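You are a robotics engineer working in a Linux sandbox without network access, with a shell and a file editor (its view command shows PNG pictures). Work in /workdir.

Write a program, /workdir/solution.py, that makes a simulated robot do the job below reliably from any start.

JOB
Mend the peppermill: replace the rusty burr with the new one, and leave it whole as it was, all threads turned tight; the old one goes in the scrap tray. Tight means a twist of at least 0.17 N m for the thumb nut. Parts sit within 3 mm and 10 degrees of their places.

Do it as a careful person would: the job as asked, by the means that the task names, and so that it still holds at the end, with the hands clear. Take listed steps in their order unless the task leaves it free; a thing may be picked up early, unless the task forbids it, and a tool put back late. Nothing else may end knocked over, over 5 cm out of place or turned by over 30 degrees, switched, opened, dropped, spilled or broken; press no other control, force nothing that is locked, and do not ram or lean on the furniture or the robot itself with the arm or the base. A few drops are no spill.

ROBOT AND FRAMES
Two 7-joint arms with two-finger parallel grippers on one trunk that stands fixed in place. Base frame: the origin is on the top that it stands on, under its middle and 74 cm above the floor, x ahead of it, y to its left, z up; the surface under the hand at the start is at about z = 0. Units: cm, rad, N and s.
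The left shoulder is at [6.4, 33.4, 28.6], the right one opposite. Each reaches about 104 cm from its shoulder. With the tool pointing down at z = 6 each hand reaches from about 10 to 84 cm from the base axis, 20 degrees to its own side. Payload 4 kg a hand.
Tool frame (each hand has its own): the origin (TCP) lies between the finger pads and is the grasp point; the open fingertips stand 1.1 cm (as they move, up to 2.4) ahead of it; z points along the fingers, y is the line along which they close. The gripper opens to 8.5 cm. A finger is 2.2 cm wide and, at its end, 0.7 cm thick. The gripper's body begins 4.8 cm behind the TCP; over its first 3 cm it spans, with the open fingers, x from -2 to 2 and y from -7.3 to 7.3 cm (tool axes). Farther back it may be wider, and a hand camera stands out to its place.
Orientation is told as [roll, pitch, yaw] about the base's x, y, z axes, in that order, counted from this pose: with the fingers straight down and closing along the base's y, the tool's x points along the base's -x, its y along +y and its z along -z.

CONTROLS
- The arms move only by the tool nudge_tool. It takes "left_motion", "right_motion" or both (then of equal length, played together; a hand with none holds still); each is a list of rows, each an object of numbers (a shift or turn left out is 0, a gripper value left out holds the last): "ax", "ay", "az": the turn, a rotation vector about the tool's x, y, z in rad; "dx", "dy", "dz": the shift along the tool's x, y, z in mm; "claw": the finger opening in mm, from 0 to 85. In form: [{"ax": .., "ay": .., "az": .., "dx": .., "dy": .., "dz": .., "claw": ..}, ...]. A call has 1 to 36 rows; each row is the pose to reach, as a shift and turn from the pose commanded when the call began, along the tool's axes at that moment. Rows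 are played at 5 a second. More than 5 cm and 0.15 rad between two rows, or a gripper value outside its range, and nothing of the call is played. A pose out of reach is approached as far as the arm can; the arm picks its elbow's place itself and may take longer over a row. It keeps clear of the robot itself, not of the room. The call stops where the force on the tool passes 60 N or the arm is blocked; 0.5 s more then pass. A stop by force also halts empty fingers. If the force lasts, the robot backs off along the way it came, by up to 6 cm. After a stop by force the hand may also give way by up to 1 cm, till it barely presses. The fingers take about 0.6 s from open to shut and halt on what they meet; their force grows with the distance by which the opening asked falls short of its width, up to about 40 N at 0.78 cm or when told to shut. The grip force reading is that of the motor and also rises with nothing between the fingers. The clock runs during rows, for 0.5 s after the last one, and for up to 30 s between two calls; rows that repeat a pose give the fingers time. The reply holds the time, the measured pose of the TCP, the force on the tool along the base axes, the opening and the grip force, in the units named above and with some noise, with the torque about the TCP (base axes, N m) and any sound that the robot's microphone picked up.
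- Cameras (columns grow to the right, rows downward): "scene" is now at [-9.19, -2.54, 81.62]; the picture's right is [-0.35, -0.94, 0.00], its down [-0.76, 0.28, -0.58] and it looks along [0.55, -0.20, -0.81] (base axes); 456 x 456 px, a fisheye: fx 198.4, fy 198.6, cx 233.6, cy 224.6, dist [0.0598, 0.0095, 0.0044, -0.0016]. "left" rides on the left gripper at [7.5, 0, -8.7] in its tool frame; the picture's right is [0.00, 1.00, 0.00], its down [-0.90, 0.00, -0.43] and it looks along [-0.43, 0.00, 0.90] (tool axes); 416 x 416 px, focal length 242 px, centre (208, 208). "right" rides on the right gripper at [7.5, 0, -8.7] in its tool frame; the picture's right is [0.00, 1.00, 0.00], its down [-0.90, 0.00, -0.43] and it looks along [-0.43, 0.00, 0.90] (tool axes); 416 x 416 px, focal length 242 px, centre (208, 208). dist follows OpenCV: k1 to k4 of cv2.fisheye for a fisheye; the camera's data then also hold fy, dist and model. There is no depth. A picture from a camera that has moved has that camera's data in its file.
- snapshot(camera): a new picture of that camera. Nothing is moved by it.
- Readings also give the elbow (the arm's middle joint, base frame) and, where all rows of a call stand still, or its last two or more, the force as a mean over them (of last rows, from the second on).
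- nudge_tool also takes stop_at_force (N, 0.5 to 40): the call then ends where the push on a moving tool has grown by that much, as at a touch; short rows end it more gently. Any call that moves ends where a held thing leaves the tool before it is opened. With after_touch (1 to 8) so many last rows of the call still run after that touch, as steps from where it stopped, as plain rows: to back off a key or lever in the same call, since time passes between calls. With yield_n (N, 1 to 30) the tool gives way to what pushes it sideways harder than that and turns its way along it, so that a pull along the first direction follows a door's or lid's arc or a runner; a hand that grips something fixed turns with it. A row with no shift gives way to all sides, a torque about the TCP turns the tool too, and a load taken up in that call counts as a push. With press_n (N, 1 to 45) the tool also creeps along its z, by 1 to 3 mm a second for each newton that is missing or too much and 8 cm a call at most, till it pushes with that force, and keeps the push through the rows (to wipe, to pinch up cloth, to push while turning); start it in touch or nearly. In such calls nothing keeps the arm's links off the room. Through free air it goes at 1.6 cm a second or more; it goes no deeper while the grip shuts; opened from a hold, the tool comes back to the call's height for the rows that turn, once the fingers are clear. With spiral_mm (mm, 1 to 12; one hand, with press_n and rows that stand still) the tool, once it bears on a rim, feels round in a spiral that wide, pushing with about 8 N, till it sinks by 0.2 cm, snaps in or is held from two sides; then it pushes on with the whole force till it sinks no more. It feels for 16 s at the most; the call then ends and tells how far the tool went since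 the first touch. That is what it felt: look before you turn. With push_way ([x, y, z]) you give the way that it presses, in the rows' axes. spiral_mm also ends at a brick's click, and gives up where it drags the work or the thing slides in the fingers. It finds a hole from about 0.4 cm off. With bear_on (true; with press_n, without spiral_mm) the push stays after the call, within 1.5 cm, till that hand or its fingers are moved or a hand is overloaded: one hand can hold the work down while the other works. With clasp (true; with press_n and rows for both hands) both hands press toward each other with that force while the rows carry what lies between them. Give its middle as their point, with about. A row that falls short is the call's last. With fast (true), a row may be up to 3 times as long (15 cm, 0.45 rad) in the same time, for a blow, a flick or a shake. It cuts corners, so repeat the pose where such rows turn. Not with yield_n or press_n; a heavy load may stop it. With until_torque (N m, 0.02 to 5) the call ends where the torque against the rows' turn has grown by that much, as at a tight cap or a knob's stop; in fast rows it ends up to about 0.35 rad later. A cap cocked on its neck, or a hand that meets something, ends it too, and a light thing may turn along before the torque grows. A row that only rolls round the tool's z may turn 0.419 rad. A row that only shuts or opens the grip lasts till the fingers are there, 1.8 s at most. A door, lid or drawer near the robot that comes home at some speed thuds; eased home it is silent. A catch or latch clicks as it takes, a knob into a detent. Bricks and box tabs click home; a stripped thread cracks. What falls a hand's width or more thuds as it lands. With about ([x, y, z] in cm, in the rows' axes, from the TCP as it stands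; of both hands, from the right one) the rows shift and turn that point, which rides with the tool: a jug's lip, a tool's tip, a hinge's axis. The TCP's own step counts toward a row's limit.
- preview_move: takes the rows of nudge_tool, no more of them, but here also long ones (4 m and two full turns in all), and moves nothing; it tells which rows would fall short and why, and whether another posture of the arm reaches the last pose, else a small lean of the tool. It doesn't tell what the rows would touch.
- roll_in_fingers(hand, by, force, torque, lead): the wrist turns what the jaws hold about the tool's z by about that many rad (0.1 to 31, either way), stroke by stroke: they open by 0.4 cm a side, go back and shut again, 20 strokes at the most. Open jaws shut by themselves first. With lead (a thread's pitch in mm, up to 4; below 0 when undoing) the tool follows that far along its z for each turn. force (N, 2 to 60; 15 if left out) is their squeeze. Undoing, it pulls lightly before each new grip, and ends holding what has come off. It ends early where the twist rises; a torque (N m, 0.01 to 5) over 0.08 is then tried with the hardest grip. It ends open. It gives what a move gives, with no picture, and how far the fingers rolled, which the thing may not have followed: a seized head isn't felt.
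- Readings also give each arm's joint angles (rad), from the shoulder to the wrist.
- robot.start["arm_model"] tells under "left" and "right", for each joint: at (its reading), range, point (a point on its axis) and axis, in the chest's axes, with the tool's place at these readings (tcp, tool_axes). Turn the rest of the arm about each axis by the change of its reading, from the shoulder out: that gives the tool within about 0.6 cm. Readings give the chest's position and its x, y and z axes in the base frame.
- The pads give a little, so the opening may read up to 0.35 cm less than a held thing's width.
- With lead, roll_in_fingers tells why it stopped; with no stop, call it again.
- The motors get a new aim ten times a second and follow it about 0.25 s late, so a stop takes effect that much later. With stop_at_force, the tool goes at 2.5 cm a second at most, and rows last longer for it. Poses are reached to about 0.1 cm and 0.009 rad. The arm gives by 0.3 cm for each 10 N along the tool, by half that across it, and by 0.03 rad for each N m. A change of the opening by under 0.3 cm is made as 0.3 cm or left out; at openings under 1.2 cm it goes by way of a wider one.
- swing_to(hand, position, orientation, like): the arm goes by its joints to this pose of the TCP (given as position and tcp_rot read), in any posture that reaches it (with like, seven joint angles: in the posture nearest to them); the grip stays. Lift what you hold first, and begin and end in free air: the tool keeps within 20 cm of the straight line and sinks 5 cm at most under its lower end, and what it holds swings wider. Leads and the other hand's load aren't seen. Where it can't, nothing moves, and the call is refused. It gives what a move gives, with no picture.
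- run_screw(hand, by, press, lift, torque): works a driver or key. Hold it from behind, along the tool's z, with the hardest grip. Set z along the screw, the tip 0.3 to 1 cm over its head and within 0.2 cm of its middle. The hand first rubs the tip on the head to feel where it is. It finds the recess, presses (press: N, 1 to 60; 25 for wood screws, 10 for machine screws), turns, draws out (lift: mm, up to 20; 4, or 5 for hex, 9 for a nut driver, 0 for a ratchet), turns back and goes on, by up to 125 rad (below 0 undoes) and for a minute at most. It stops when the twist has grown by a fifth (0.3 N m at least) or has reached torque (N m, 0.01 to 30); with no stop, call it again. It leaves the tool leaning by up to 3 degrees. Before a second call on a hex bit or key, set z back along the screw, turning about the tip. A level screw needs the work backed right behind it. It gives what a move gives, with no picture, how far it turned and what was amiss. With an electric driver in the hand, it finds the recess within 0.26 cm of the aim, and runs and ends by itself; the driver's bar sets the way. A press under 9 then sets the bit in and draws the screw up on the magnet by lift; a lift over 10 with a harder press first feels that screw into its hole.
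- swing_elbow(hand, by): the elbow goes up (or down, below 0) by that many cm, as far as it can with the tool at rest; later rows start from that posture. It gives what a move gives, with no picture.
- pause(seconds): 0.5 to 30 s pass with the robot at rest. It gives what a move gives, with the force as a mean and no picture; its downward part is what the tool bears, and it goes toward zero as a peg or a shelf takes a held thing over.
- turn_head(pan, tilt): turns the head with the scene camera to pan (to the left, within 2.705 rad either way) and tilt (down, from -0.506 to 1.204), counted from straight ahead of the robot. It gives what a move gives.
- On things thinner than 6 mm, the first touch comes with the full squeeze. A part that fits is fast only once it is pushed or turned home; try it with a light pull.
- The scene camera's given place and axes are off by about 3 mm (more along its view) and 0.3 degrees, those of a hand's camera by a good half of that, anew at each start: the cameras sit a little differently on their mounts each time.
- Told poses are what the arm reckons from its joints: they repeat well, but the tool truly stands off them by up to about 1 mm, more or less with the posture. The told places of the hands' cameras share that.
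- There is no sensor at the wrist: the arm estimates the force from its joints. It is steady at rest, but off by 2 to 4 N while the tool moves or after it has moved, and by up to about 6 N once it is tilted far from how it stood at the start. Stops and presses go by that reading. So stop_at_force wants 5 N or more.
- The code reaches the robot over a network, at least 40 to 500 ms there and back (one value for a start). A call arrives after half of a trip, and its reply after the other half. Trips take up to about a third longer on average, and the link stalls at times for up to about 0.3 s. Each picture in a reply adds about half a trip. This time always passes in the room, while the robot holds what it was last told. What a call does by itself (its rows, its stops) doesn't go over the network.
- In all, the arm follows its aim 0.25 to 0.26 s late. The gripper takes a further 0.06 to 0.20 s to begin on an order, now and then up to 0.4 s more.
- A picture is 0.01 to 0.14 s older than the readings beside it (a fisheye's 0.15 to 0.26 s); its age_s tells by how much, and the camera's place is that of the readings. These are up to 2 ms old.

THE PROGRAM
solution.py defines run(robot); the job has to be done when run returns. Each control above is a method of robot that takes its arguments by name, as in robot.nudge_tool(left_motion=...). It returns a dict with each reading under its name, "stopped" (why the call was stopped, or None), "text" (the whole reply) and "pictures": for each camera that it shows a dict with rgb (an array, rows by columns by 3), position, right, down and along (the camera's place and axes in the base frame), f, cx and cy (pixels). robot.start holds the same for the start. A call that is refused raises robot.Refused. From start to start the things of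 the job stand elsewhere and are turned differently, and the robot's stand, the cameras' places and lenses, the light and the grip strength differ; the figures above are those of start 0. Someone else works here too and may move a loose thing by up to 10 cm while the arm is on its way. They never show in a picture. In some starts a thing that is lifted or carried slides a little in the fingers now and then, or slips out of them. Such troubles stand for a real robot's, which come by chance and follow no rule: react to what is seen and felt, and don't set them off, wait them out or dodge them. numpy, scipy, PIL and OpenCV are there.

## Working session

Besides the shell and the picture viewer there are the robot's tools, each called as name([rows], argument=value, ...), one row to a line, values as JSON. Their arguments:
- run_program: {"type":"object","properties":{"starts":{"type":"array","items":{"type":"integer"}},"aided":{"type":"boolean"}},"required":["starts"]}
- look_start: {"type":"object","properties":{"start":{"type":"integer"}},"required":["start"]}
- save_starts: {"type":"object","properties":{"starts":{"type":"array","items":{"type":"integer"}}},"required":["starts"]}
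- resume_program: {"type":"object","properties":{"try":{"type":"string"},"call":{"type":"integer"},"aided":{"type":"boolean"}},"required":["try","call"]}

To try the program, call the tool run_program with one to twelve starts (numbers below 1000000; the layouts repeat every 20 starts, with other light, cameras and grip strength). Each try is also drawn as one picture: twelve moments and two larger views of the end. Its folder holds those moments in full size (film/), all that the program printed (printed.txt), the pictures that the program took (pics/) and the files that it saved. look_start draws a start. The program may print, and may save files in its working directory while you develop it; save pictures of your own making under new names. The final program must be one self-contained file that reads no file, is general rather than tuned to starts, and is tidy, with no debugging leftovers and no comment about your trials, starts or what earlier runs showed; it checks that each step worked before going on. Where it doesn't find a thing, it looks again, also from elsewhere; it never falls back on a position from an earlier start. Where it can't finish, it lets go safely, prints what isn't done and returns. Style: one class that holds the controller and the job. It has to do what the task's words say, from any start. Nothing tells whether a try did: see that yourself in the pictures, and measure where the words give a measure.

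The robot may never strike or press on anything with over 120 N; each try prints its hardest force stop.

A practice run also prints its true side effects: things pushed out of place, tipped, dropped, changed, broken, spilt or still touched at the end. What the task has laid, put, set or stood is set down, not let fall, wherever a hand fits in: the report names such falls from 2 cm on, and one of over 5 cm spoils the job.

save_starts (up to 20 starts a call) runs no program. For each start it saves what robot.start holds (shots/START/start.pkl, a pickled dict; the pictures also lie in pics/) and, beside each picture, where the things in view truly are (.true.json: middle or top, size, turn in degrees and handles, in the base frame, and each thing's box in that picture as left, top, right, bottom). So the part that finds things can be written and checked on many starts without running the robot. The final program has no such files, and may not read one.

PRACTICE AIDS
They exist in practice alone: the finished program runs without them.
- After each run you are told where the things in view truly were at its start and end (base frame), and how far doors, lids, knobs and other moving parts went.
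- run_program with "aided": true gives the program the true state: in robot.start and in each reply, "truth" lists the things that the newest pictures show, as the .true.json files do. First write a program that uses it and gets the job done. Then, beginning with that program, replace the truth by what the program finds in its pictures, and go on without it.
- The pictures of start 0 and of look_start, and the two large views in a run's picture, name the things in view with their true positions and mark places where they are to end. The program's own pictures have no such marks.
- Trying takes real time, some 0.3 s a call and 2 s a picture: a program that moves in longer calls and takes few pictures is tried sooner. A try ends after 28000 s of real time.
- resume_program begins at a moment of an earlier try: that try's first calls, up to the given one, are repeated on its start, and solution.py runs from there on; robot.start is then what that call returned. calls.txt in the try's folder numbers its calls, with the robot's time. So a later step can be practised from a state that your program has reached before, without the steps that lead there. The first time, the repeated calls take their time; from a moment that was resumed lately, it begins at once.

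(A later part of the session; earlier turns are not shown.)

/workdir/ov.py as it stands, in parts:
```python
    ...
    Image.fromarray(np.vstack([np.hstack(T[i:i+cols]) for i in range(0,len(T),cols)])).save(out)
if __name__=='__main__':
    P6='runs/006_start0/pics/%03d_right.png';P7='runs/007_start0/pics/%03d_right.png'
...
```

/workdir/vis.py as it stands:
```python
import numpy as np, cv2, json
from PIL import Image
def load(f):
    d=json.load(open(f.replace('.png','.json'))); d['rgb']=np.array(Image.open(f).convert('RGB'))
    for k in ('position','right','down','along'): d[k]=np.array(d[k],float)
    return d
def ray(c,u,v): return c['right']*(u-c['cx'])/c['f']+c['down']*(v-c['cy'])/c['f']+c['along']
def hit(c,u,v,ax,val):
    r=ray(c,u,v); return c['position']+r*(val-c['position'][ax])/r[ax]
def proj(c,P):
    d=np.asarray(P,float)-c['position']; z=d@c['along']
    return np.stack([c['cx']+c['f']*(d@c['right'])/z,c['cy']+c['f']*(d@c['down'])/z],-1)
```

resume_program(try="006_start0", call=71, aided=true)

```text
start 0: the program ran to its end; ended at 497 s after 80 calls; force stops 0; side effects: mill crank is still touched; picture: runs/014_start0/film.png
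truly, at the start (base frame, cm): new burr middle [63.1, -22.2, 1.4], turned 57.0 degrees; mill barrel middle [50.0, -21.0, 12.0], turned 0.0 degrees; domed cover middle [50.0, -21.0, 16.9], turned 0.0 degrees; mill crank middle [53.7, -21.0, 20.4], turned 0.0 degrees; thumb nut middle [50.0, -21.0, 20.8], turned 0.0 degrees; mill scrap top [82.2, -15.2, 0.4], turned 19.0 degrees; leaflet middle [30.4, 6.5, 13.3], turned -8.0 degrees
truly, at the end (base frame, cm): new burr middle [63.1, -22.2, 1.4], turned 57.0 degrees; mill barrel middle [49.9, -21.0, 12.0], turned 0.0 degrees; domed cover middle [50.0, -20.9, 16.9], turned 1.0 degrees; mill crank middle [53.9, -20.9, 22.8], turned 0.0 degrees; thumb nut middle [40.1, -34.0, 1.1], turned -21.0 degrees; rusty burr middle [50.0, -20.9, 10.1], turned 1.0 degrees; mill scrap top [82.2, -15.2, 0.4], turned 19.0 degrees; pepper mill base middle [50.0, -21.0, 10.3], turned 1.0 degrees; leaflet middle [30.4, 6.5, 13.3], turned -8.0 degrees; leaflet middle [76.0, 4.1, 13.3], turned 180.0 degrees; scrap tray middle [82.2, -15.2, 1.1], turned 19.0 degrees
 crank [53.8, -21.5, 21.0] [9.3, 1.9, 3.7] -8.0 4 [18.9, 23.2]
up t 472.8 p [50.02, -20.94, 24.02] r [0.003, -0.01, -0.138] F [-0.5, -0.9, -1.5] T [0.22, -0.06, 0.07] w 1.87 g 40.1 stop 
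TRY 0 0 14
lower t 476.8 p [50.01, -20.9, 22.2] r [-0.003, -0.002, 0.241] F [1.2, -0.2, 1.4] T [0.12, 0.21, 0.04] w 1.87 g 40.0 stop stopped in row 8 (right hand): the force on the tool changed by as much as was asked; the commanded pose now lies on the row's line, as far along as the tool got
   > stopped in row 8 (right hand): the force on the tool changed by as much as was asked; the commanded pose now lies on the row's line, as far along as the tool got
spiral t 482.9 p [49.81, -20.9, 22.26] r [-0.008, -0.019, 0.236] F [4.6, -1.3, -0.3] T [0.29, -0.17, 0.1] w 1.87 g 39.9 stop stopped in row 2 (right hand): it sank and bears again, or is held from two sides; the commanded pose is now the measured one
   > the right tool went since the first touch: [-0.21, 0.0, 0.09]
   > stopped in row 2 (right hand): it sank and bears again, or is held from two sides; the commanded pose is now the measured one
    TRUE mill crank [53.6, -20.0, 21.2] [9.3, 1.9, 3.7] 13.0 7 [18.8, 23.5]
up t 484.9 p [49.63, -20.92, 24.01] r [-0.009, -0.013, 0.238] F [-0.1, -1.0, -1.0] T [0.21, -0.04, 0.15] w 1.87 g 40.2 stop 
TRY 0.3 0.2 0
lower t 487.9 p [50.1, -20.68, 23.13] r [-0.004, 0.007, 0.007] F [-0.2, 0.3, 0.3] T [0.07, 0.01, 0.27] w 1.87 g 40.4 stop stopped in row 6 (right hand): the force on the tool changed by as much as was asked; the commanded pose now lies on the row's line, as far along as the tool got
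   > stopped in row 6 (right hand): the force on the tool changed by as much as was asked; the commanded pose now lies on the row's line, as far along as the tool got
spiral t 494.1 p [49.99, -20.93, 22.02] r [-0.005, -0.009, -0.002] F [-0.2, -1.8, 0.6] T [0.44, -0.08, 0.21] w 1.87 g 39.5 stop stopped in row 2 (right hand): it sank and bears again, or is held from two sides; the commanded pose is now the measured one
   > the right tool went since the first touch: [-0.1, -0.25, -1.1]
   > stopped in row 2 (right hand): it sank and bears again, or is held from two sides; the commanded pose is now the measured one
    TRUE mill crank [53.9, -20.9, 20.9] [9.3, 1.9, 3.7] 0.0 7 [18.4, 23.3]
up t 496.1 p [50.05, -20.93, 24.01] r [-0.005, -0.005, -0.002] F [-1.4, -0.6, -1.3] T [0.2, -0.15, 0.07] w 1.87 g 39.4 stop 
    TRUE pepper mill base [50.0, -21.0, 10.3] [12.0, 12.0, 20.6] 1.0 0 [0.0, 20.6]
```

```bash
cd /workdir; cut -c1-700 runs/014_start0/printed.txt | grep -v '   > stopped'
```

```text
start t 343.5 p [50.03, -20.88, 26.99] r [-0.002, 0.003, 0.0] F [-0.2, -0.4, 0.4] T [0.11, -0.01, 0.1] w 7.52 g 0.0 stop 
[{'dz': -50}] {'stopped': None, 'text': 'every row is in reach', 'every row is in reach': ''}
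[{'az': 1.0}, {'az': 2.0}, {'az': 3.0}, {'az': 4.0}] {'stopped': None, 'text': 'every row is in reach', 'every row is in reach': ''}
[{'az': -1.0}, {'az': -2.0}, {'az': -3.0}, {'az': -4.0}] {'stopped': None, 'text': 'right hand would fall short: row 2, 3, 4 (row 2: joint 6, 7 at its end (1 is at the shoulder); short by 0.1 cm and 0.785 rad; another posture of the arm reaches the last pose)', 'right hand would fall short': 'row 2, 3, 4 (row 2: joint 6, 7 at its end (1 is at the shoulder); short by 0.1 cm and 0.785 rad; another posture of the arm reaches the last pose)'}
[{'dx': -200}, {'dx': -400}, {'dx': -600}] {'stopped': None, 'text': 'right hand would fall short: row 2, 3 (row 2: joint 4 at its end (1 is at the shoulder); short by 17.6 cm and 0.0 rad; no clear posture reaches the last pose from here)', 'right hand would fall short': 'row 2, 3 (row 2: joint 4 at its end (1 is at the shoulder); short by 17.6 cm and 0.0 rad; no clear posture reaches the last pose from here)'}
[{'dx': 300, 'dy': 200}, {'dx': 560, 'dy': 200}] {'stopped': None, 'text': "right hand would fall short: row 2 (row 2: the arm would meet the robot's body; short by 10.8 cm and 0.0 rad; no clear posture reaches the last pose from here)", 'right hand would fall short': "row 2 (row 2: the arm would meet the robot's body; short by 10.8 cm and 0.0 rad; no clear posture reaches the last pose from here)"}
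lower t 360.6 p [50.06, -20.9, 16.42] r [-0.005, 0.0, 1.194] F [0.4, 0.3, -2.3] T [0.07, 0.04, 0.29] w 5.36 g 39.7 stop stopped in row 9 (right hand): the force on the tool changed by as much as was asked; the commanded pose now lies on the row's line, as far along as the tool got
lower t 377.9 p [49.95, -20.94, 17.67] r [-0.004, 0.002, 1.204] F [0.3, -1.9, -0.4] T [0.36, 0.06, 0.23] w 5.53 g 39.7 stop stopped in row 17 (right hand): the force on the tool changed by as much as was asked; the commanded pose now lies on the row's line, as far along as the tool got
    TRUE domed cover [50.0, -20.9, 16.9] [5.6, 5.6, 3.0] 0.0 0 [15.4, 18.4]
    TRUE mill crank [54.0, -34.9, 1.9] [9.3, 1.9, 3.7] 0.0 0 [0.0, 3.7]
grip t 389.9 p [50.2, -34.87, 2.47] r [0.0, 0.0, -0.005] F [2.2, -0.6, 1.5] T [0.26, 0.22, 0.2] w 1.93 g 40.1 stop 
lift t 391.9 p [50.25, -34.89, 5.42] r [0.0, 0.0, -0.005] F [0.6, 0.4, -0.4] T [0.01, 0.06, 0.12] w 1.93 g 39.4 stop 
    TRUE mill crank [54.0, -34.9, 4.8] [9.3, 1.9, 3.7] 0.0 0 [2.9, 6.6]
over t 396.7 p [50.02, -20.91, 24.51] r [-0.002, 0.0, -0.005] F [1.1, 0.2, 0.3] T [0.05, 0.15, 0.26] w 1.87 g 39.9 stop 
    TRUE mill crank [53.8, -20.9, 23.6] [9.3, 1.9, 3.7] 0.0 4 [21.4, 25.8]
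TRY 0 0 0
lower t 401.3 p [50.04, -20.9, 21.04] r [0.0, 0.0, -0.005] F [1.0, -0.4, 2.0] T [0.13, 0.0, 0.3] w 1.87 g 39.4 stop stopped in row 12 (right hand): the force on the tool changed by as much as was asked; the commanded pose now lies on the row's line, as far along as the tool got
    TRUE mill crank [53.9, -20.9, 20.1] [9.3, 1.9, 3.7] 0.0 4 [17.9, 22.3]
up t 403.7 p [50.02, -20.94, 24.01] r [0.0, 0.0, -0.005] F [-0.4, 1.3, -1.8] T [-0.11, -0.08, 0.06] w 1.87 g 39.8 stop 
TRY 0.1 0 0
lower t 407.9 p [50.05, -20.94, 21.05] r [-0.002, 0.0, 0.004] F [0.1, 1.2, 0.0] T [0.06, -0.04, 0.16] w 1.87 g 39.4 stop stopped in row 13 (right hand): the force on the tool changed by as much as was asked; the commanded pose now lies on the row's line, as far along as the tool got
    TRUE mill crank [53.9, -20.9, 20.1] [9.3, 1.9, 3.7] 0.0 4 [17.9, 22.3]
up t 410.3 p [50.12, -20.97, 23.99] r [0.0, 0.0, 0.004] F [-0.5, 0.0, -1.5] T [0.17, -0.07, 0.01] w 1.87 g 39.5 stop 
TRY 0 0.1 0
lower t 414.5 p [50.04, -20.9, 21.07] r [-0.002, 0.0, 0.002] F [0.5, -0.5, 0.9] T [-0.02, 0.05, 0.28] w 1.87 g 39.7 stop stopped in row 12 (right hand): the force on the tool changed by as much as was asked; the commanded pose now lies on the row's line, as far along as the tool got
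    TRUE mill crank [53.9, -20.9, 20.1] [9.3, 1.9, 3.7] 0.0 4 [17.9, 22.3]
up t 416.8 p [50.07, -20.79, 23.95] r [-0.002, 0.002, 0.002] F [0.6, -0.9, -4.0] T [0.11, 0.11, 0.2] w 1.87 g 39.9 stop 
TRY -0.18 0 0
lower t 419.6 p [49.8, -20.84, 23.11] r [0.007, -0.001, -0.007] F [0.2, 0.2, -0.6] T [0.07, 0.11, 0.37] w 1.87 g 39.4 stop stopped in row 5 (right hand): the force on the tool changed by as much as was asked; the commanded pose now lies on the row's line, as far along as the tool got
spiral t 425.9 p [50.04, -20.93, 21.04] r [0.005, -0.002, -0.007] F [0.8, 0.5, 1.1] T [0.1, 0.24, 0.09] w 1.87 g 39.9 stop stopped in row 2 (right hand): it sank and bears again, or is held from two sides; the commanded pose is now the measured one
   > the right tool went since the first touch: [0.24, -0.09, -2.07]
    TRUE mill crank [53.9, -20.9, 20.1] [9.3, 1.9, 3.7] 0.0 4 [17.9, 22.3]
up t 428.2 p [50.05, -20.92, 24.01] r [0.007, -0.002, -0.007] F [1.4, 0.4, -1.3] T [0.11, 0.13, 0.13] w 1.87 g 40.2 stop 
TRY 0 -0.18 0
lower t 431.0 p [49.95, -21.08, 23.08] r [-0.002, 0.003, 0.002] F [0.4, -0.1, 3.0] T [0.07, 0.12, 0.26] w 1.87 g 39.6 stop stopped in row 5 (right hand): the force on the tool changed by as much as was asked; the commanded pose now lies on the row's line, as far along as the tool got
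spiral t 435.5 p [50.06, -20.98, 21.04] r [0.005, -0.003, 0.002] F [0.6, -0.6, 1.1] T [0.26, 0.19, 0.06] w 1.87 g 40.0 stop stopped in row 2 (right hand): it sank and bears again, or is held from two sides; the commanded pose is now the measured one
   > the right tool went since the first touch: [0.07, 0.1, -2.04]
    TRUE mill crank [53.9, -20.9, 20.1] [9.3, 1.9, 3.7] 0.0 4 [17.9, 22.3]
up t 437.8 p [50.02, -20.98, 24.01] r [0.005, -0.003, 0.002] F [0.3, -0.3, -3.3] T [0.3, 0.03, 0.11] w 1.87 g 39.6 stop 
TRY 0 0 4
lower t 441.1 p [50.0, -20.91, 22.21] r [0.002, 0.0, 0.074] F [1.0, 0.2, -0.5] T [0.15, 0.1, 0.11] w 1.87 g 39.4 stop stopped in row 8 (right hand): the force on the tool changed by as much as was asked; the commanded pose now lies on the row's line, as far along as the tool got
spiral t 459.6 p [50.41, -20.93, 21.16] r [0.002, 0.007, 0.021] F [-8.5, -1.3, 8.2] T [0.36, -0.1, 0.25] w 1.87 g 40.2 stop 
   > the right tool went since the first touch: [0.39, -0.03, 0.05]
    TRUE mill crank [54.2, -20.8, 20.2] [9.3, 1.9, 3.7] 1.0 5 [17.9, 22.4]
up t 462.0 p [50.69, -21.0, 23.7] r [0.002, 0.003, 0.018] F [-1.2, 0.0, -1.1] T [0.24, -0.15, 0.15] w 1.87 g 39.7 stop 
TRY 0 0 -8
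lower t 464.7 p [50.3, -21.05, 23.05] r [0.002, -0.011, -0.138] F [-0.3, -0.1, 0.2] T [0.14, -0.09, 0.26] w 1.87 g 39.7 stop stopped in row 4 (right hand): the force on the tool changed by as much as was asked; the commanded pose now lies on the row's line, as far along as the tool got
spiral t 470.7 p [50.01, -21.0, 21.91] r [0.003, -0.012, -0.136] F [0.2, -2.2, 0.6] T [0.51, -0.11, 0.33] w 1.87 g 40.2 stop stopped in row 2 (right hand): it sank and bears again, or is held from two sides; the commanded pose is now the measured one
   > the right tool went since the first touch: [-0.3, 0.06, -1.15]
    TRUE mill crank [53.8, -21.5, 21.0] [9.3, 1.9, 3.7] -8.0 4 [18.9, 23.2]
up t 472.8 p [50.02, -20.94, 24.02] r [0.003, -0.01, -0.138] F [-0.5, -0.9, -1.5] T [0.22, -0.06, 0.07] w 1.87 g 40.1 stop 
TRY 0 0 14
lower t 476.8 p [50.01, -20.9, 22.2] r [-0.003, -0.002, 0.241] F [1.2, -0.2, 1.4] T [0.12, 0.21, 0.04] w 1.87 g 40.0 stop stopped in row 8 (right hand): the force on the tool changed by as much as was asked; the commanded pose now lies on the row's line, as far along as the tool got
spiral t 482.9 p [49.81, -20.9, 22.26] r [-0.008, -0.019, 0.236] F [4.6, -1.3, -0.3] T [0.29, -0.17, 0.1] w 1.87 g 39.9 stop stopped in row 2 (right hand): it sank and bears again, or is held from two sides; the commanded pose is now the measured one
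   > the right tool went since the first touch: [-0.21, 0.0, 0.09]
    TRUE mill crank [53.6, -20.0, 21.2] [9.3, 1.9, 3.7] 13.0 7 [18.8, 23.5]
up t 484.9 p [49.63, -20.92, 24.01] r [-0.009, -0.013, 0.238] F [-0.1, -1.0, -1.0] T [0.21, -0.04, 0.15] w 1.87 g 40.2 stop 
TRY 0.3 0.2 0
lower t 487.9 p [50.1, -20.68, 23.13] r [-0.004, 0.007, 0.007] F [-0.2, 0.3, 0.3] T [0.07, 0.01, 0.27] w 1.87 g 40.4 stop stopped in row 6 (right hand): the force on the tool changed by as much as was asked; the commanded pose now lies on the row's line, as far along as the tool got
spiral t 494.1 p [49.99, -20.93, 22.02] r [-0.005, -0.009, -0.002] F [-0.2, -1.8, 0.6] T [0.44, -0.08, 0.21] w 1.87 g 39.5 stop stopped in row 2 (right hand): it sank and bears again, or is held from two sides; the commanded pose is now the measured one
   > the right tool went since the first touch: [-0.1, -0.25, -1.1]
    TRUE mill crank [53.9, -20.9, 20.9] [9.3, 1.9, 3.7] 0.0 7 [18.4, 23.3]
up t 496.1 p [50.05, -20.93, 24.01] r [-0.005, -0.005, -0.002] F [-1.4, -0.6, -1.3] T [0.2, -0.15, 0.07] w 1.87 g 39.4 stop 
    TRUE pepper mill base [50.0, -21.0, 10.3] [12.0, 12.0, 20.6] 1.0 0 [0.0, 20.6]
```

```bash
cd /workdir; cat > c1.py <<'E'
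from vis import *
import glob,sys
def feats(rgb):
    f=cv2.GaussianBlur(rgb.astype(np.float32),(0,0),0.8)+4
    L=np.log(f); a=L[...,0]-L[...,1]; b=L[...,1]-L[...,2]; v=L.mean(-1)
    return a,b,v
def wood(a,b,v):
    m=(a>0.1)&(a<0.6)&(b>0.15)&(b<1.0)&(v>np.log(60))
    x=np.array([np.median(a[m]),np.median(b[m])])
    H,ea,eb=np.histogram2d(a[m],b[m],[50,42],[[.1,.6],[.15,.99]]); H=cv2.GaussianBlur(H,(0,0),1.5); i,j=np.unravel_index(H.argmax(),H.shape)
    x=np.array([ea[i]+.005,eb[j]+.01]); w=m&(abs(a-x[0])<.03)&(abs(b-x[1])<.06)
    return x[0],x[1],np.median(v[w])
if __name__=='__main__':
  T=[]
  for s in range(20):
    o=[]
    for c in ('left','right','scene'):
        p=load(f'shots/{s}/pics/000_{c}.png'); a,b,v=feats(p['rgb']); w=wood(a,b,v); o.append('%.2f %.2f %3.0f'%(w[0],w[1],np.exp(w[2])))
        if s in (0,1,7,12) and c!='scene':
            im=[p['rgb']]
            for x in ((a-w[0])*600+128,(b-w[1])*300+128,(v-w[2])*150+128): im.append(np.repeat(np.clip(x,0,255).astype(np.uint8)[...,None],3,2))
            if c=='left': T.append(np.hstack(im))
    print(s,' | '.join(o))
  Image.fromarray(np.vstack(T)).save('v/a.png')
E
python c1.py
```

```text
0 0.25 0.34 123 | 0.27 0.38 121 | 0.11 0.16 103
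1 0.26 0.38 150 | 0.11 0.16 168 | 0.14 0.16 154
2 0.25 0.38 127 | 0.31 0.46 113 | 0.20 0.32 104
3 0.31 0.44 111 | 0.20 0.38 112 | 0.11 0.16 142
4 0.27 0.34 162 | 0.25 0.34 153 | 0.15 0.16 104
5 0.26 0.40 119 | 0.27 0.38 119 | 0.12 0.16 121
6 0.25 0.32 132 | 0.24 0.34 109 | 0.18 0.30 109
7 0.28 0.38  85 | 0.26 0.38 109 | 0.18 0.28 120
8 0.27 0.40 126 | 0.28 0.42 108 | 0.22 0.36 114
9 0.23 0.34 146 | 0.29 0.44 107 | 0.11 0.16 116
10 0.29 0.34 132 | 0.32 0.44 107 | 0.25 0.34  97
11 0.25 0.36 118 | 0.27 0.40 104 | 0.11 0.16 113
12 0.23 0.32 134 | 0.31 0.40  89 | 0.21 0.30 104
13 0.26 0.36 118 | 0.27 0.40  90 | 0.14 0.16  75
14 0.23 0.34 123 | 0.11 0.16 184 | 0.15 0.18  95
15 0.22 0.32 117 | 0.31 0.44 119 | 0.17 0.30 105
16 0.25 0.34 145 | 0.21 0.30 152 | 0.17 0.34 105
17 0.33 0.44  93 | 0.15 0.16 118 | 0.15 0.16 109
18 0.29 0.42  82 | 0.31 0.40 109 | 0.20 0.30  95
19 0.26 0.34 131 | 0.30 0.40 130 | 0.11 0.16 118
```

View /workdir/v/a.png

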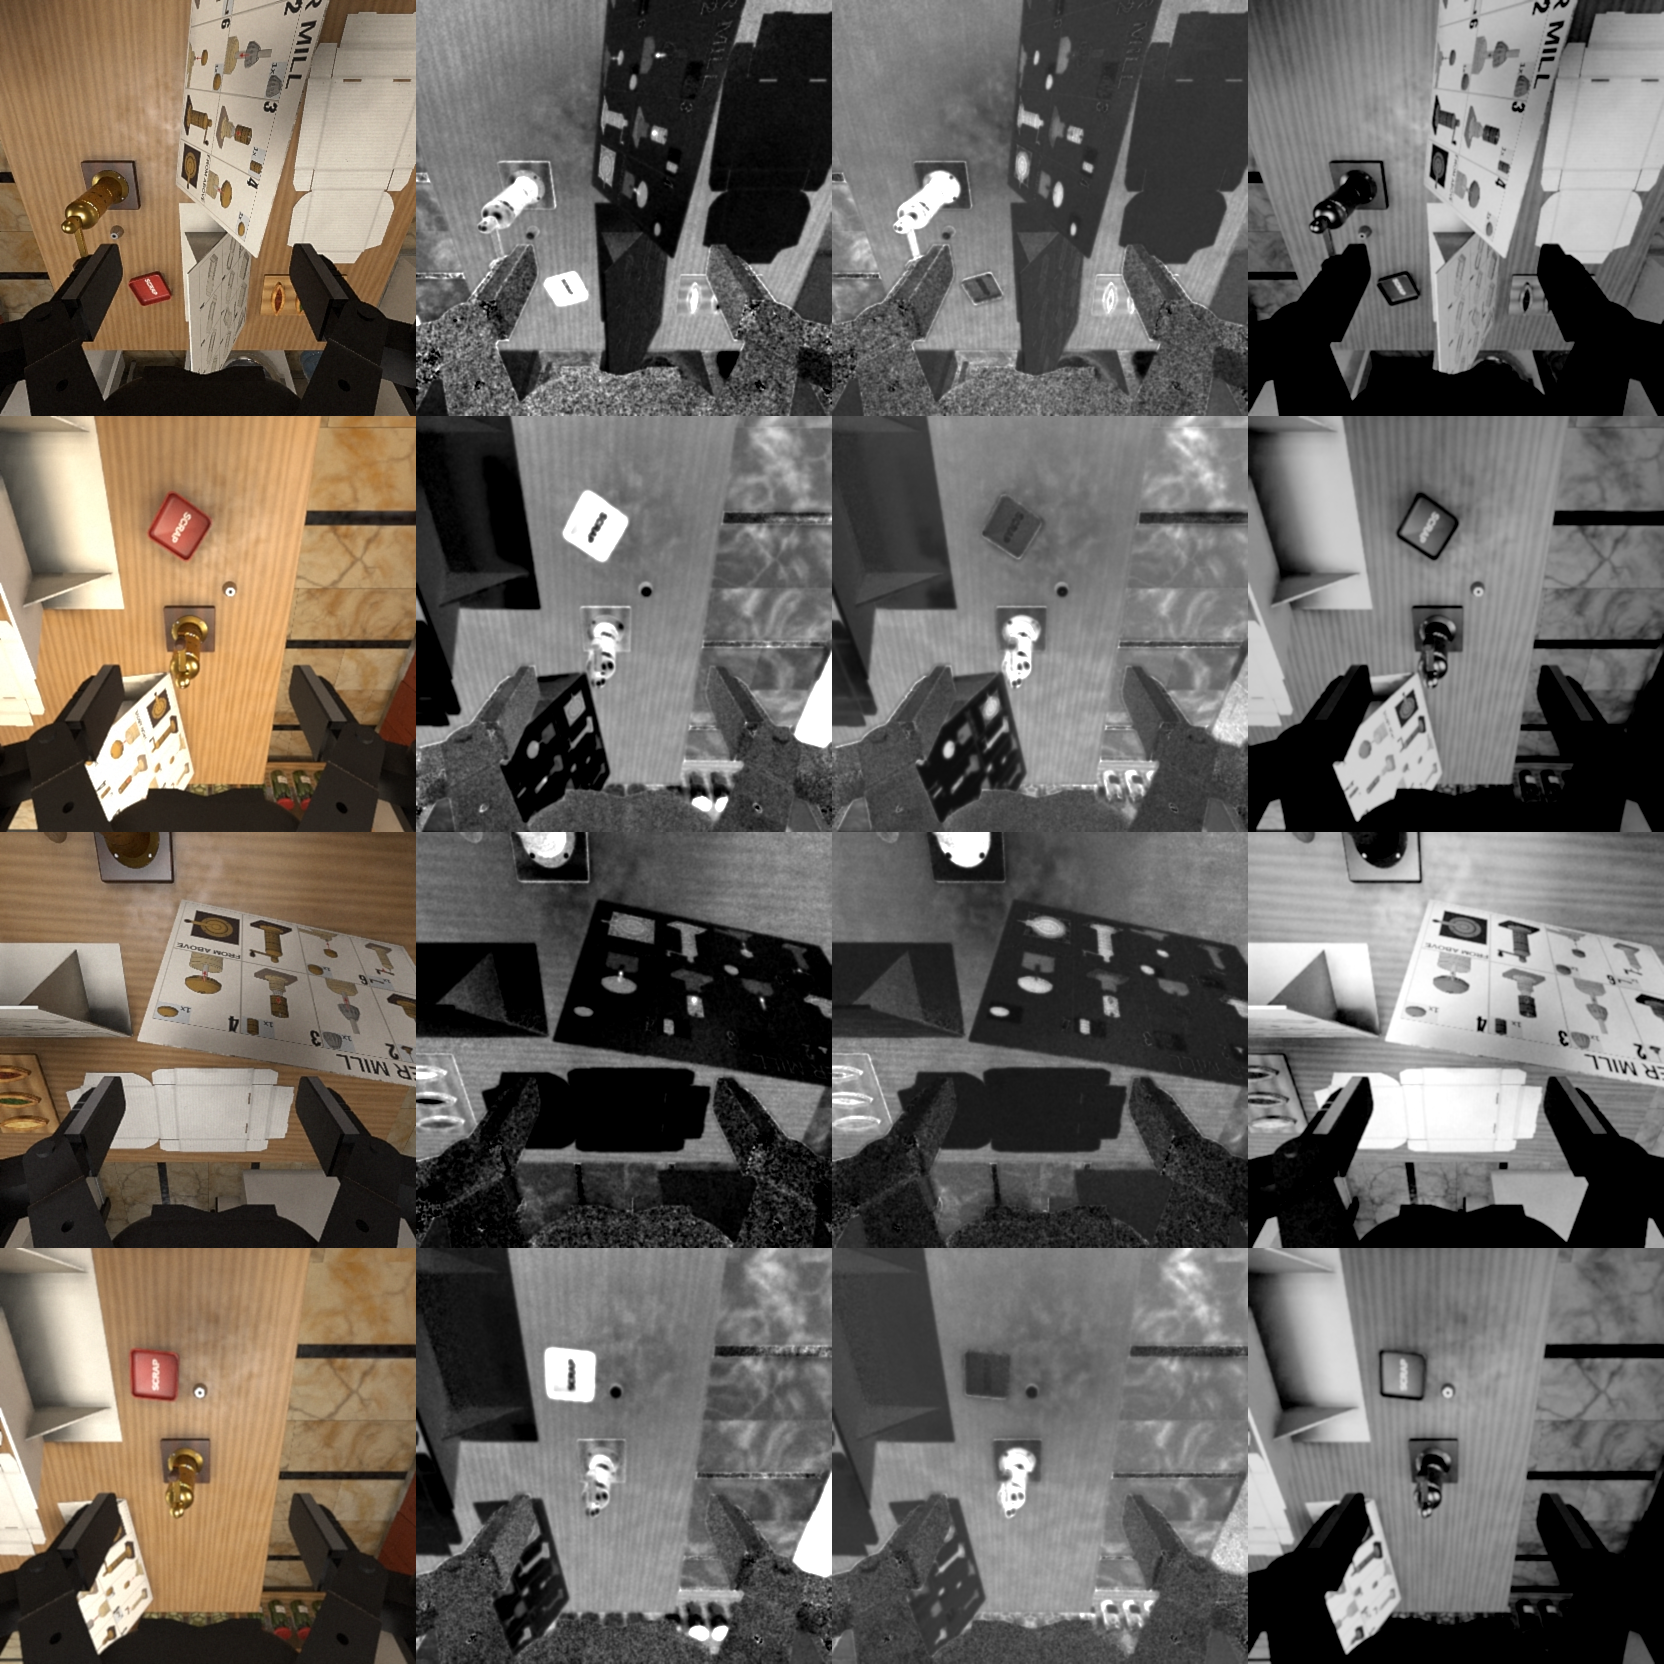

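```bash
cd /workdir; python - <<'E'
import pickle,json,glob,numpy as np
S={}
for s in range(20):
    d=pickle.load(open(f'shots/{s}/start.pkl','rb'))
    if s==0: print([k for k in d]); print(d['arm_model']['left']); print({k:(v if k!='rgb' else v.shape) for k,v in d['pictures']['scene'].items()}); print({k:(v if k!='rgb' else v.shape) for k,v in d['pictures']['left'].items()})
    print(s,d['left_position'],d['left_tcp_rot'],d['left_joint angles'][4:],d['right_position'],d['right_joint angles'][4:],d['head pan, tilt'],d['chest position'],d['pictures']['scene']['position'], round(d['pictures']['left']['f'],1),round(d['pictures']['right']['f'],1))
    for f in glob.glob(f'shots/{s}/pics/*.true.json'):
        for t in json.load(open(f))['things']:
            if 'foot_top_z' in t and 'pizza' not in t['name'] and 'pide' not in t['name']: S.setdefault(t['name'],set()).add((tuple(t['foot_top_z']),tuple(t['size'])))
for k,v in S.items(): print(k,v)
E
```

```text
['stopped', 'text', 't', 'left_position', 'left_tcp_rot', 'left_ft_force', 'left_wrist_torque', 'left_gripper_width', 'left_grip_force', 'left_joint angles', 'left_elbow', 'right_position', 'right_tcp_rot', 'right_ft_force', 'right_wrist_torque', 'right_gripper_width', 'right_grip_force', 'right_joint angles', 'right_elbow', 'chest position', 'chest axes', 'head pan, tilt', 'pictures', 'arm_model']
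{'at': [0.80948, 0.35168, 0.05515, 0.90757, -0.01955, 1.88321, 2.37853], 'range': [[-3.05433, 3.05433], [-2.19911, 2.19911], [-3.05433, 3.05433], [0.03491, 2.53073], [-3.05433, 3.05433], [-2.04204, 2.04204], [-3.05433, 3.05433]], 'point': [[6.0, 33.0, -12.83], [6.39, 33.37, 0.0], [11.85, 28.56, 19.75], [16.41, 22.85, 39.49], [30.3, 8.67, 45.88], [37.57, 1.68, 49.13], [37.55, 1.68, 32.38]], 'axis': [[0.0, 0.0, -1.0], [0.724, 0.6898, 0.0], [0.2376, -0.2494, 0.9388], [0.6872, 0.7263, 0.019], [0.6873, -0.6583, 0.3069], [0.6916, 0.7223, 0.0004], [0.0, 0.0005, -1.0]], 'slides': [False, False, False, False, False, False, False], 'tcp': [37.55, 1.69, 18.18], 'tool_axes': [[-1.0, 0.0007, 0.0], [0.0007, 1.0, 0.0005], [0.0, 0.0005, -1.0]]}
{'position': array([-9.19, -2.54, 81.62]), 'right': array([-0.3494, -0.937 ,  0.    ]), 'down': array([-0.7621,  0.2842, -0.5818]), 'along': array([ 0.5452, -0.2033, -0.8133]), 'f': 198.4, 'cx': 233.6, 'cy': 224.6, 'fy': 198.6, 'dist': array([ 0.0598,  0.0095,  0.0044, -0.0016]), 'model': 'fisheye', 'age_s': 0.179, 'rgb': (456, 456, 3)}
{'position': array([30.  ,  1.59, 55.54]), 'right': array([ 1.5e-03,  1.0e+00, -4.0e-04]), 'down': array([ 0.9028, -0.0012,  0.4301]), 'along': array([ 0.4301, -0.001 , -0.9028]), 'f': 242.3, 'cx': 208.0, 'cy': 208.0, 'age_s': 0.024, 'rgb': (416, 416, 3)}
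0 [37.56, 1.69, 46.77] [0.0, 0.0, -0.002] [-0.019, 1.883, 2.379] [31.03, -33.89, 44.39] [0.304, 1.808, 2.676] [-0.356, 0.949] [-0.0, 0.0, 28.58] [-9.19 -2.54 81.62] 242.3 242.3
1 [36.64, 40.14, 44.56] [0.0, 0.0, -0.002] [0.0, 1.726, -2.906] [37.47, 3.53, 34.73] [-0.019, 1.524, 2.3] [0.464, 1.016] [0.0, 0.01, 28.58] [-9.86  3.08 81.15] 242.3 242.3
2 [36.64, 53.01, 38.22] [0.0, 0.0, 0.0] [-0.051, 1.534, -2.498] [45.3, 7.84, 34.66] [-0.021, 1.684, 2.351] [0.524, 0.956] [-0.02, -0.02, 28.59] [-9.73  3.61 81.57] 242.3 242.3
3 [43.03, 54.3, 38.0] [0.0, -0.002, 0.0] [-0.161, 1.578, -2.459] [45.86, 3.23, 36.78] [-0.017, 1.688, 2.417] [0.785, 0.695] [0.0, -0.01, 28.57] [-9.99  6.02 83.64] 242.3 242.3
4 [45.89, -3.46, 41.07] [0.0, 0.0, 0.002] [0.161, 1.859, 2.323] [27.05, -26.11, 46.19] [0.176, 1.833, 2.501] [0.185, 0.607] [0.01, 0.0, 28.59] [-7.33  1.61 84.39] 242.3 242.3
5 [45.36, 7.58, 34.74] [0.0, 0.0, 0.002] [0.126, 1.513, 2.463] [31.17, -21.11, 42.24] [0.183, 1.677, 2.445] [-0.033, 0.916] [0.01, 0.0, 28.59] [-8.54 -0.24 81.86] 242.3 242.3
6 [37.61, 0.45, 45.96] [0.0, 0.0, 0.0] [-0.038, 1.866, 2.374] [31.94, -33.07, 41.59] [0.482, 1.845, 2.327] [0.244, 0.784] [-0.01, -0.01, 28.57] [-8.1   1.97 82.89] 242.3 242.3
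7 [33.6, 16.73, 40.64] [0.0, 0.0, -0.002] [0.003, 1.6, 2.613] [35.28, -12.95, 42.19] [0.007, 1.658, 2.539] [-0.777, 1.049] [0.0, 0.01, 28.59] [-11.26  -4.66  80.93] 242.3 242.3
8 [36.77, 7.9, 43.64] [0.0, 0.0, 0.0] [-0.009, 1.724, 2.47] [35.08, -29.78, 42.09] [0.447, 1.791, 2.389] [-0.271, 0.946] [0.02, 0.02, 28.56] [-8.98 -1.94 81.64] 242.3 242.3
9 [34.9, 41.71, 46.44] [0.002, 0.0, -0.002] [0.005, 1.785, -2.848] [37.49, 2.43, 40.52] [-0.012, 1.7, 2.311] [0.808, 0.988] [-0.01, 0.01, 28.56] [-11.14   5.09  81.33] 242.3 242.3
10 [37.43, 39.42, 41.04] [0.0, 0.0, 0.0] [-0.002, 1.614, -2.934] [37.46, 2.74, 40.48] [-0.01, 1.702, 2.304] [0.499, 1.168] [-0.0, -0.0, 28.59] [-10.89   2.79  80.19] 242.3 242.3
11 [35.92, 51.82, 40.89] [0.0, 0.0, 0.002] [-0.045, 1.616, -2.52] [45.87, 3.23, 37.89] [-0.014, 1.726, 2.416] [1.089, 1.134] [0.01, 0.03, 28.57] [-13.19   5.38  80.38] 242.3 242.3
12 [35.3, 41.31, 46.48] [0.0, -0.002, 0.0] [0.003, 1.785, -2.864] [37.49, 2.97, 44.37] [0.003, 1.845, 2.29] [0.508, 0.745] [0.0, 0.0, 28.6] [-8.74  4.05 83.21] 242.3 242.3
13 [41.81, 49.88, 40.56] [0.0, 0.0, 0.0] [-0.14, 1.634, -2.546] [37.61, 1.01, 45.39] [-0.024, 1.859, 2.339] [0.871, 0.593] [-0.01, 0.01, 28.57] [-10.3    6.78  84.52] 242.3 242.3
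14 [40.77, 47.63, 40.73] [0.0, 0.0, 0.0] [-0.112, 1.627, -2.611] [37.57, 2.2, 44.64] [-0.021, 1.845, 2.32] [0.778, 0.532] [0.0, -0.01, 28.56] [-9.57  6.33 85.07] 242.3 242.3
15 [38.9, 48.6, 41.77] [0.0, 0.0, -0.002] [-0.07, 1.649, -2.609] [37.0, 7.01, 43.65] [-0.009, 1.868, 2.239] [0.597, 1.007] [-0.01, 0.01, 28.58] [-10.27   3.89  81.21] 242.3 242.3
16 [45.65, 5.53, 41.72] [0.0, 0.0, 0.0] [0.033, 1.756, 2.515] [29.77, -23.07, 42.36] [0.136, 1.681, 2.539] [-0.712, 1.002] [-0.0, 0.01, 28.57] [-10.74  -4.55  81.24] 242.3 242.3
17 [29.23, 23.72, 44.33] [0.002, 0.0, -0.002] [0.098, 1.738, 2.609] [36.45, -9.36, 36.95] [0.056, 1.504, 2.424] [0.098, 0.908] [-0.01, 0.02, 28.57] [-8.53  0.74 81.92] 242.3 242.3
18 [41.93, 18.99, 37.46] [-0.002, 0.0, 0.0] [0.363, 1.581, 2.398] [34.51, -14.95, 38.86] [0.028, 1.543, 2.552] [-0.147, 1.251] [-0.01, -0.01, 28.59] [-10.85  -0.76  79.73] 242.3 242.3
19 [45.8, 3.86, 41.68] [0.0, 0.0, 0.0] [0.141, 1.778, 2.419] [35.64, -29.14, 41.55] [0.431, 1.759, 2.412] [-0.096, 0.546] [-0.0, -0.01, 28.59] [-7.05 -0.85 84.94] 242.3 242.3
new burr {((0.0, 2.7), (3.4, 3.4, 2.7))}
mill barrel {((8.0, 16.0), (5.4, 5.3, 8.0))}
domed cover {((15.4, 18.4), (5.6, 5.6, 3.0))}
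mill crank {((18.5, 22.2), (9.3, 1.9, 3.7))}
thumb nut {((19.7, 21.9), (2.5, 2.5, 2.2))}
leaflet {((0.0, 26.5), (42.0, 19.3, 26.5))}
baking board {((0.0, 1.2), (16.0, 24.0, 1.2))}
scrap tray {((0.0, 2.2), (10.0, 10.0, 2.2))}
pepper mill base {((0.0, 20.6), (12.0, 12.0, 20.6))}
```

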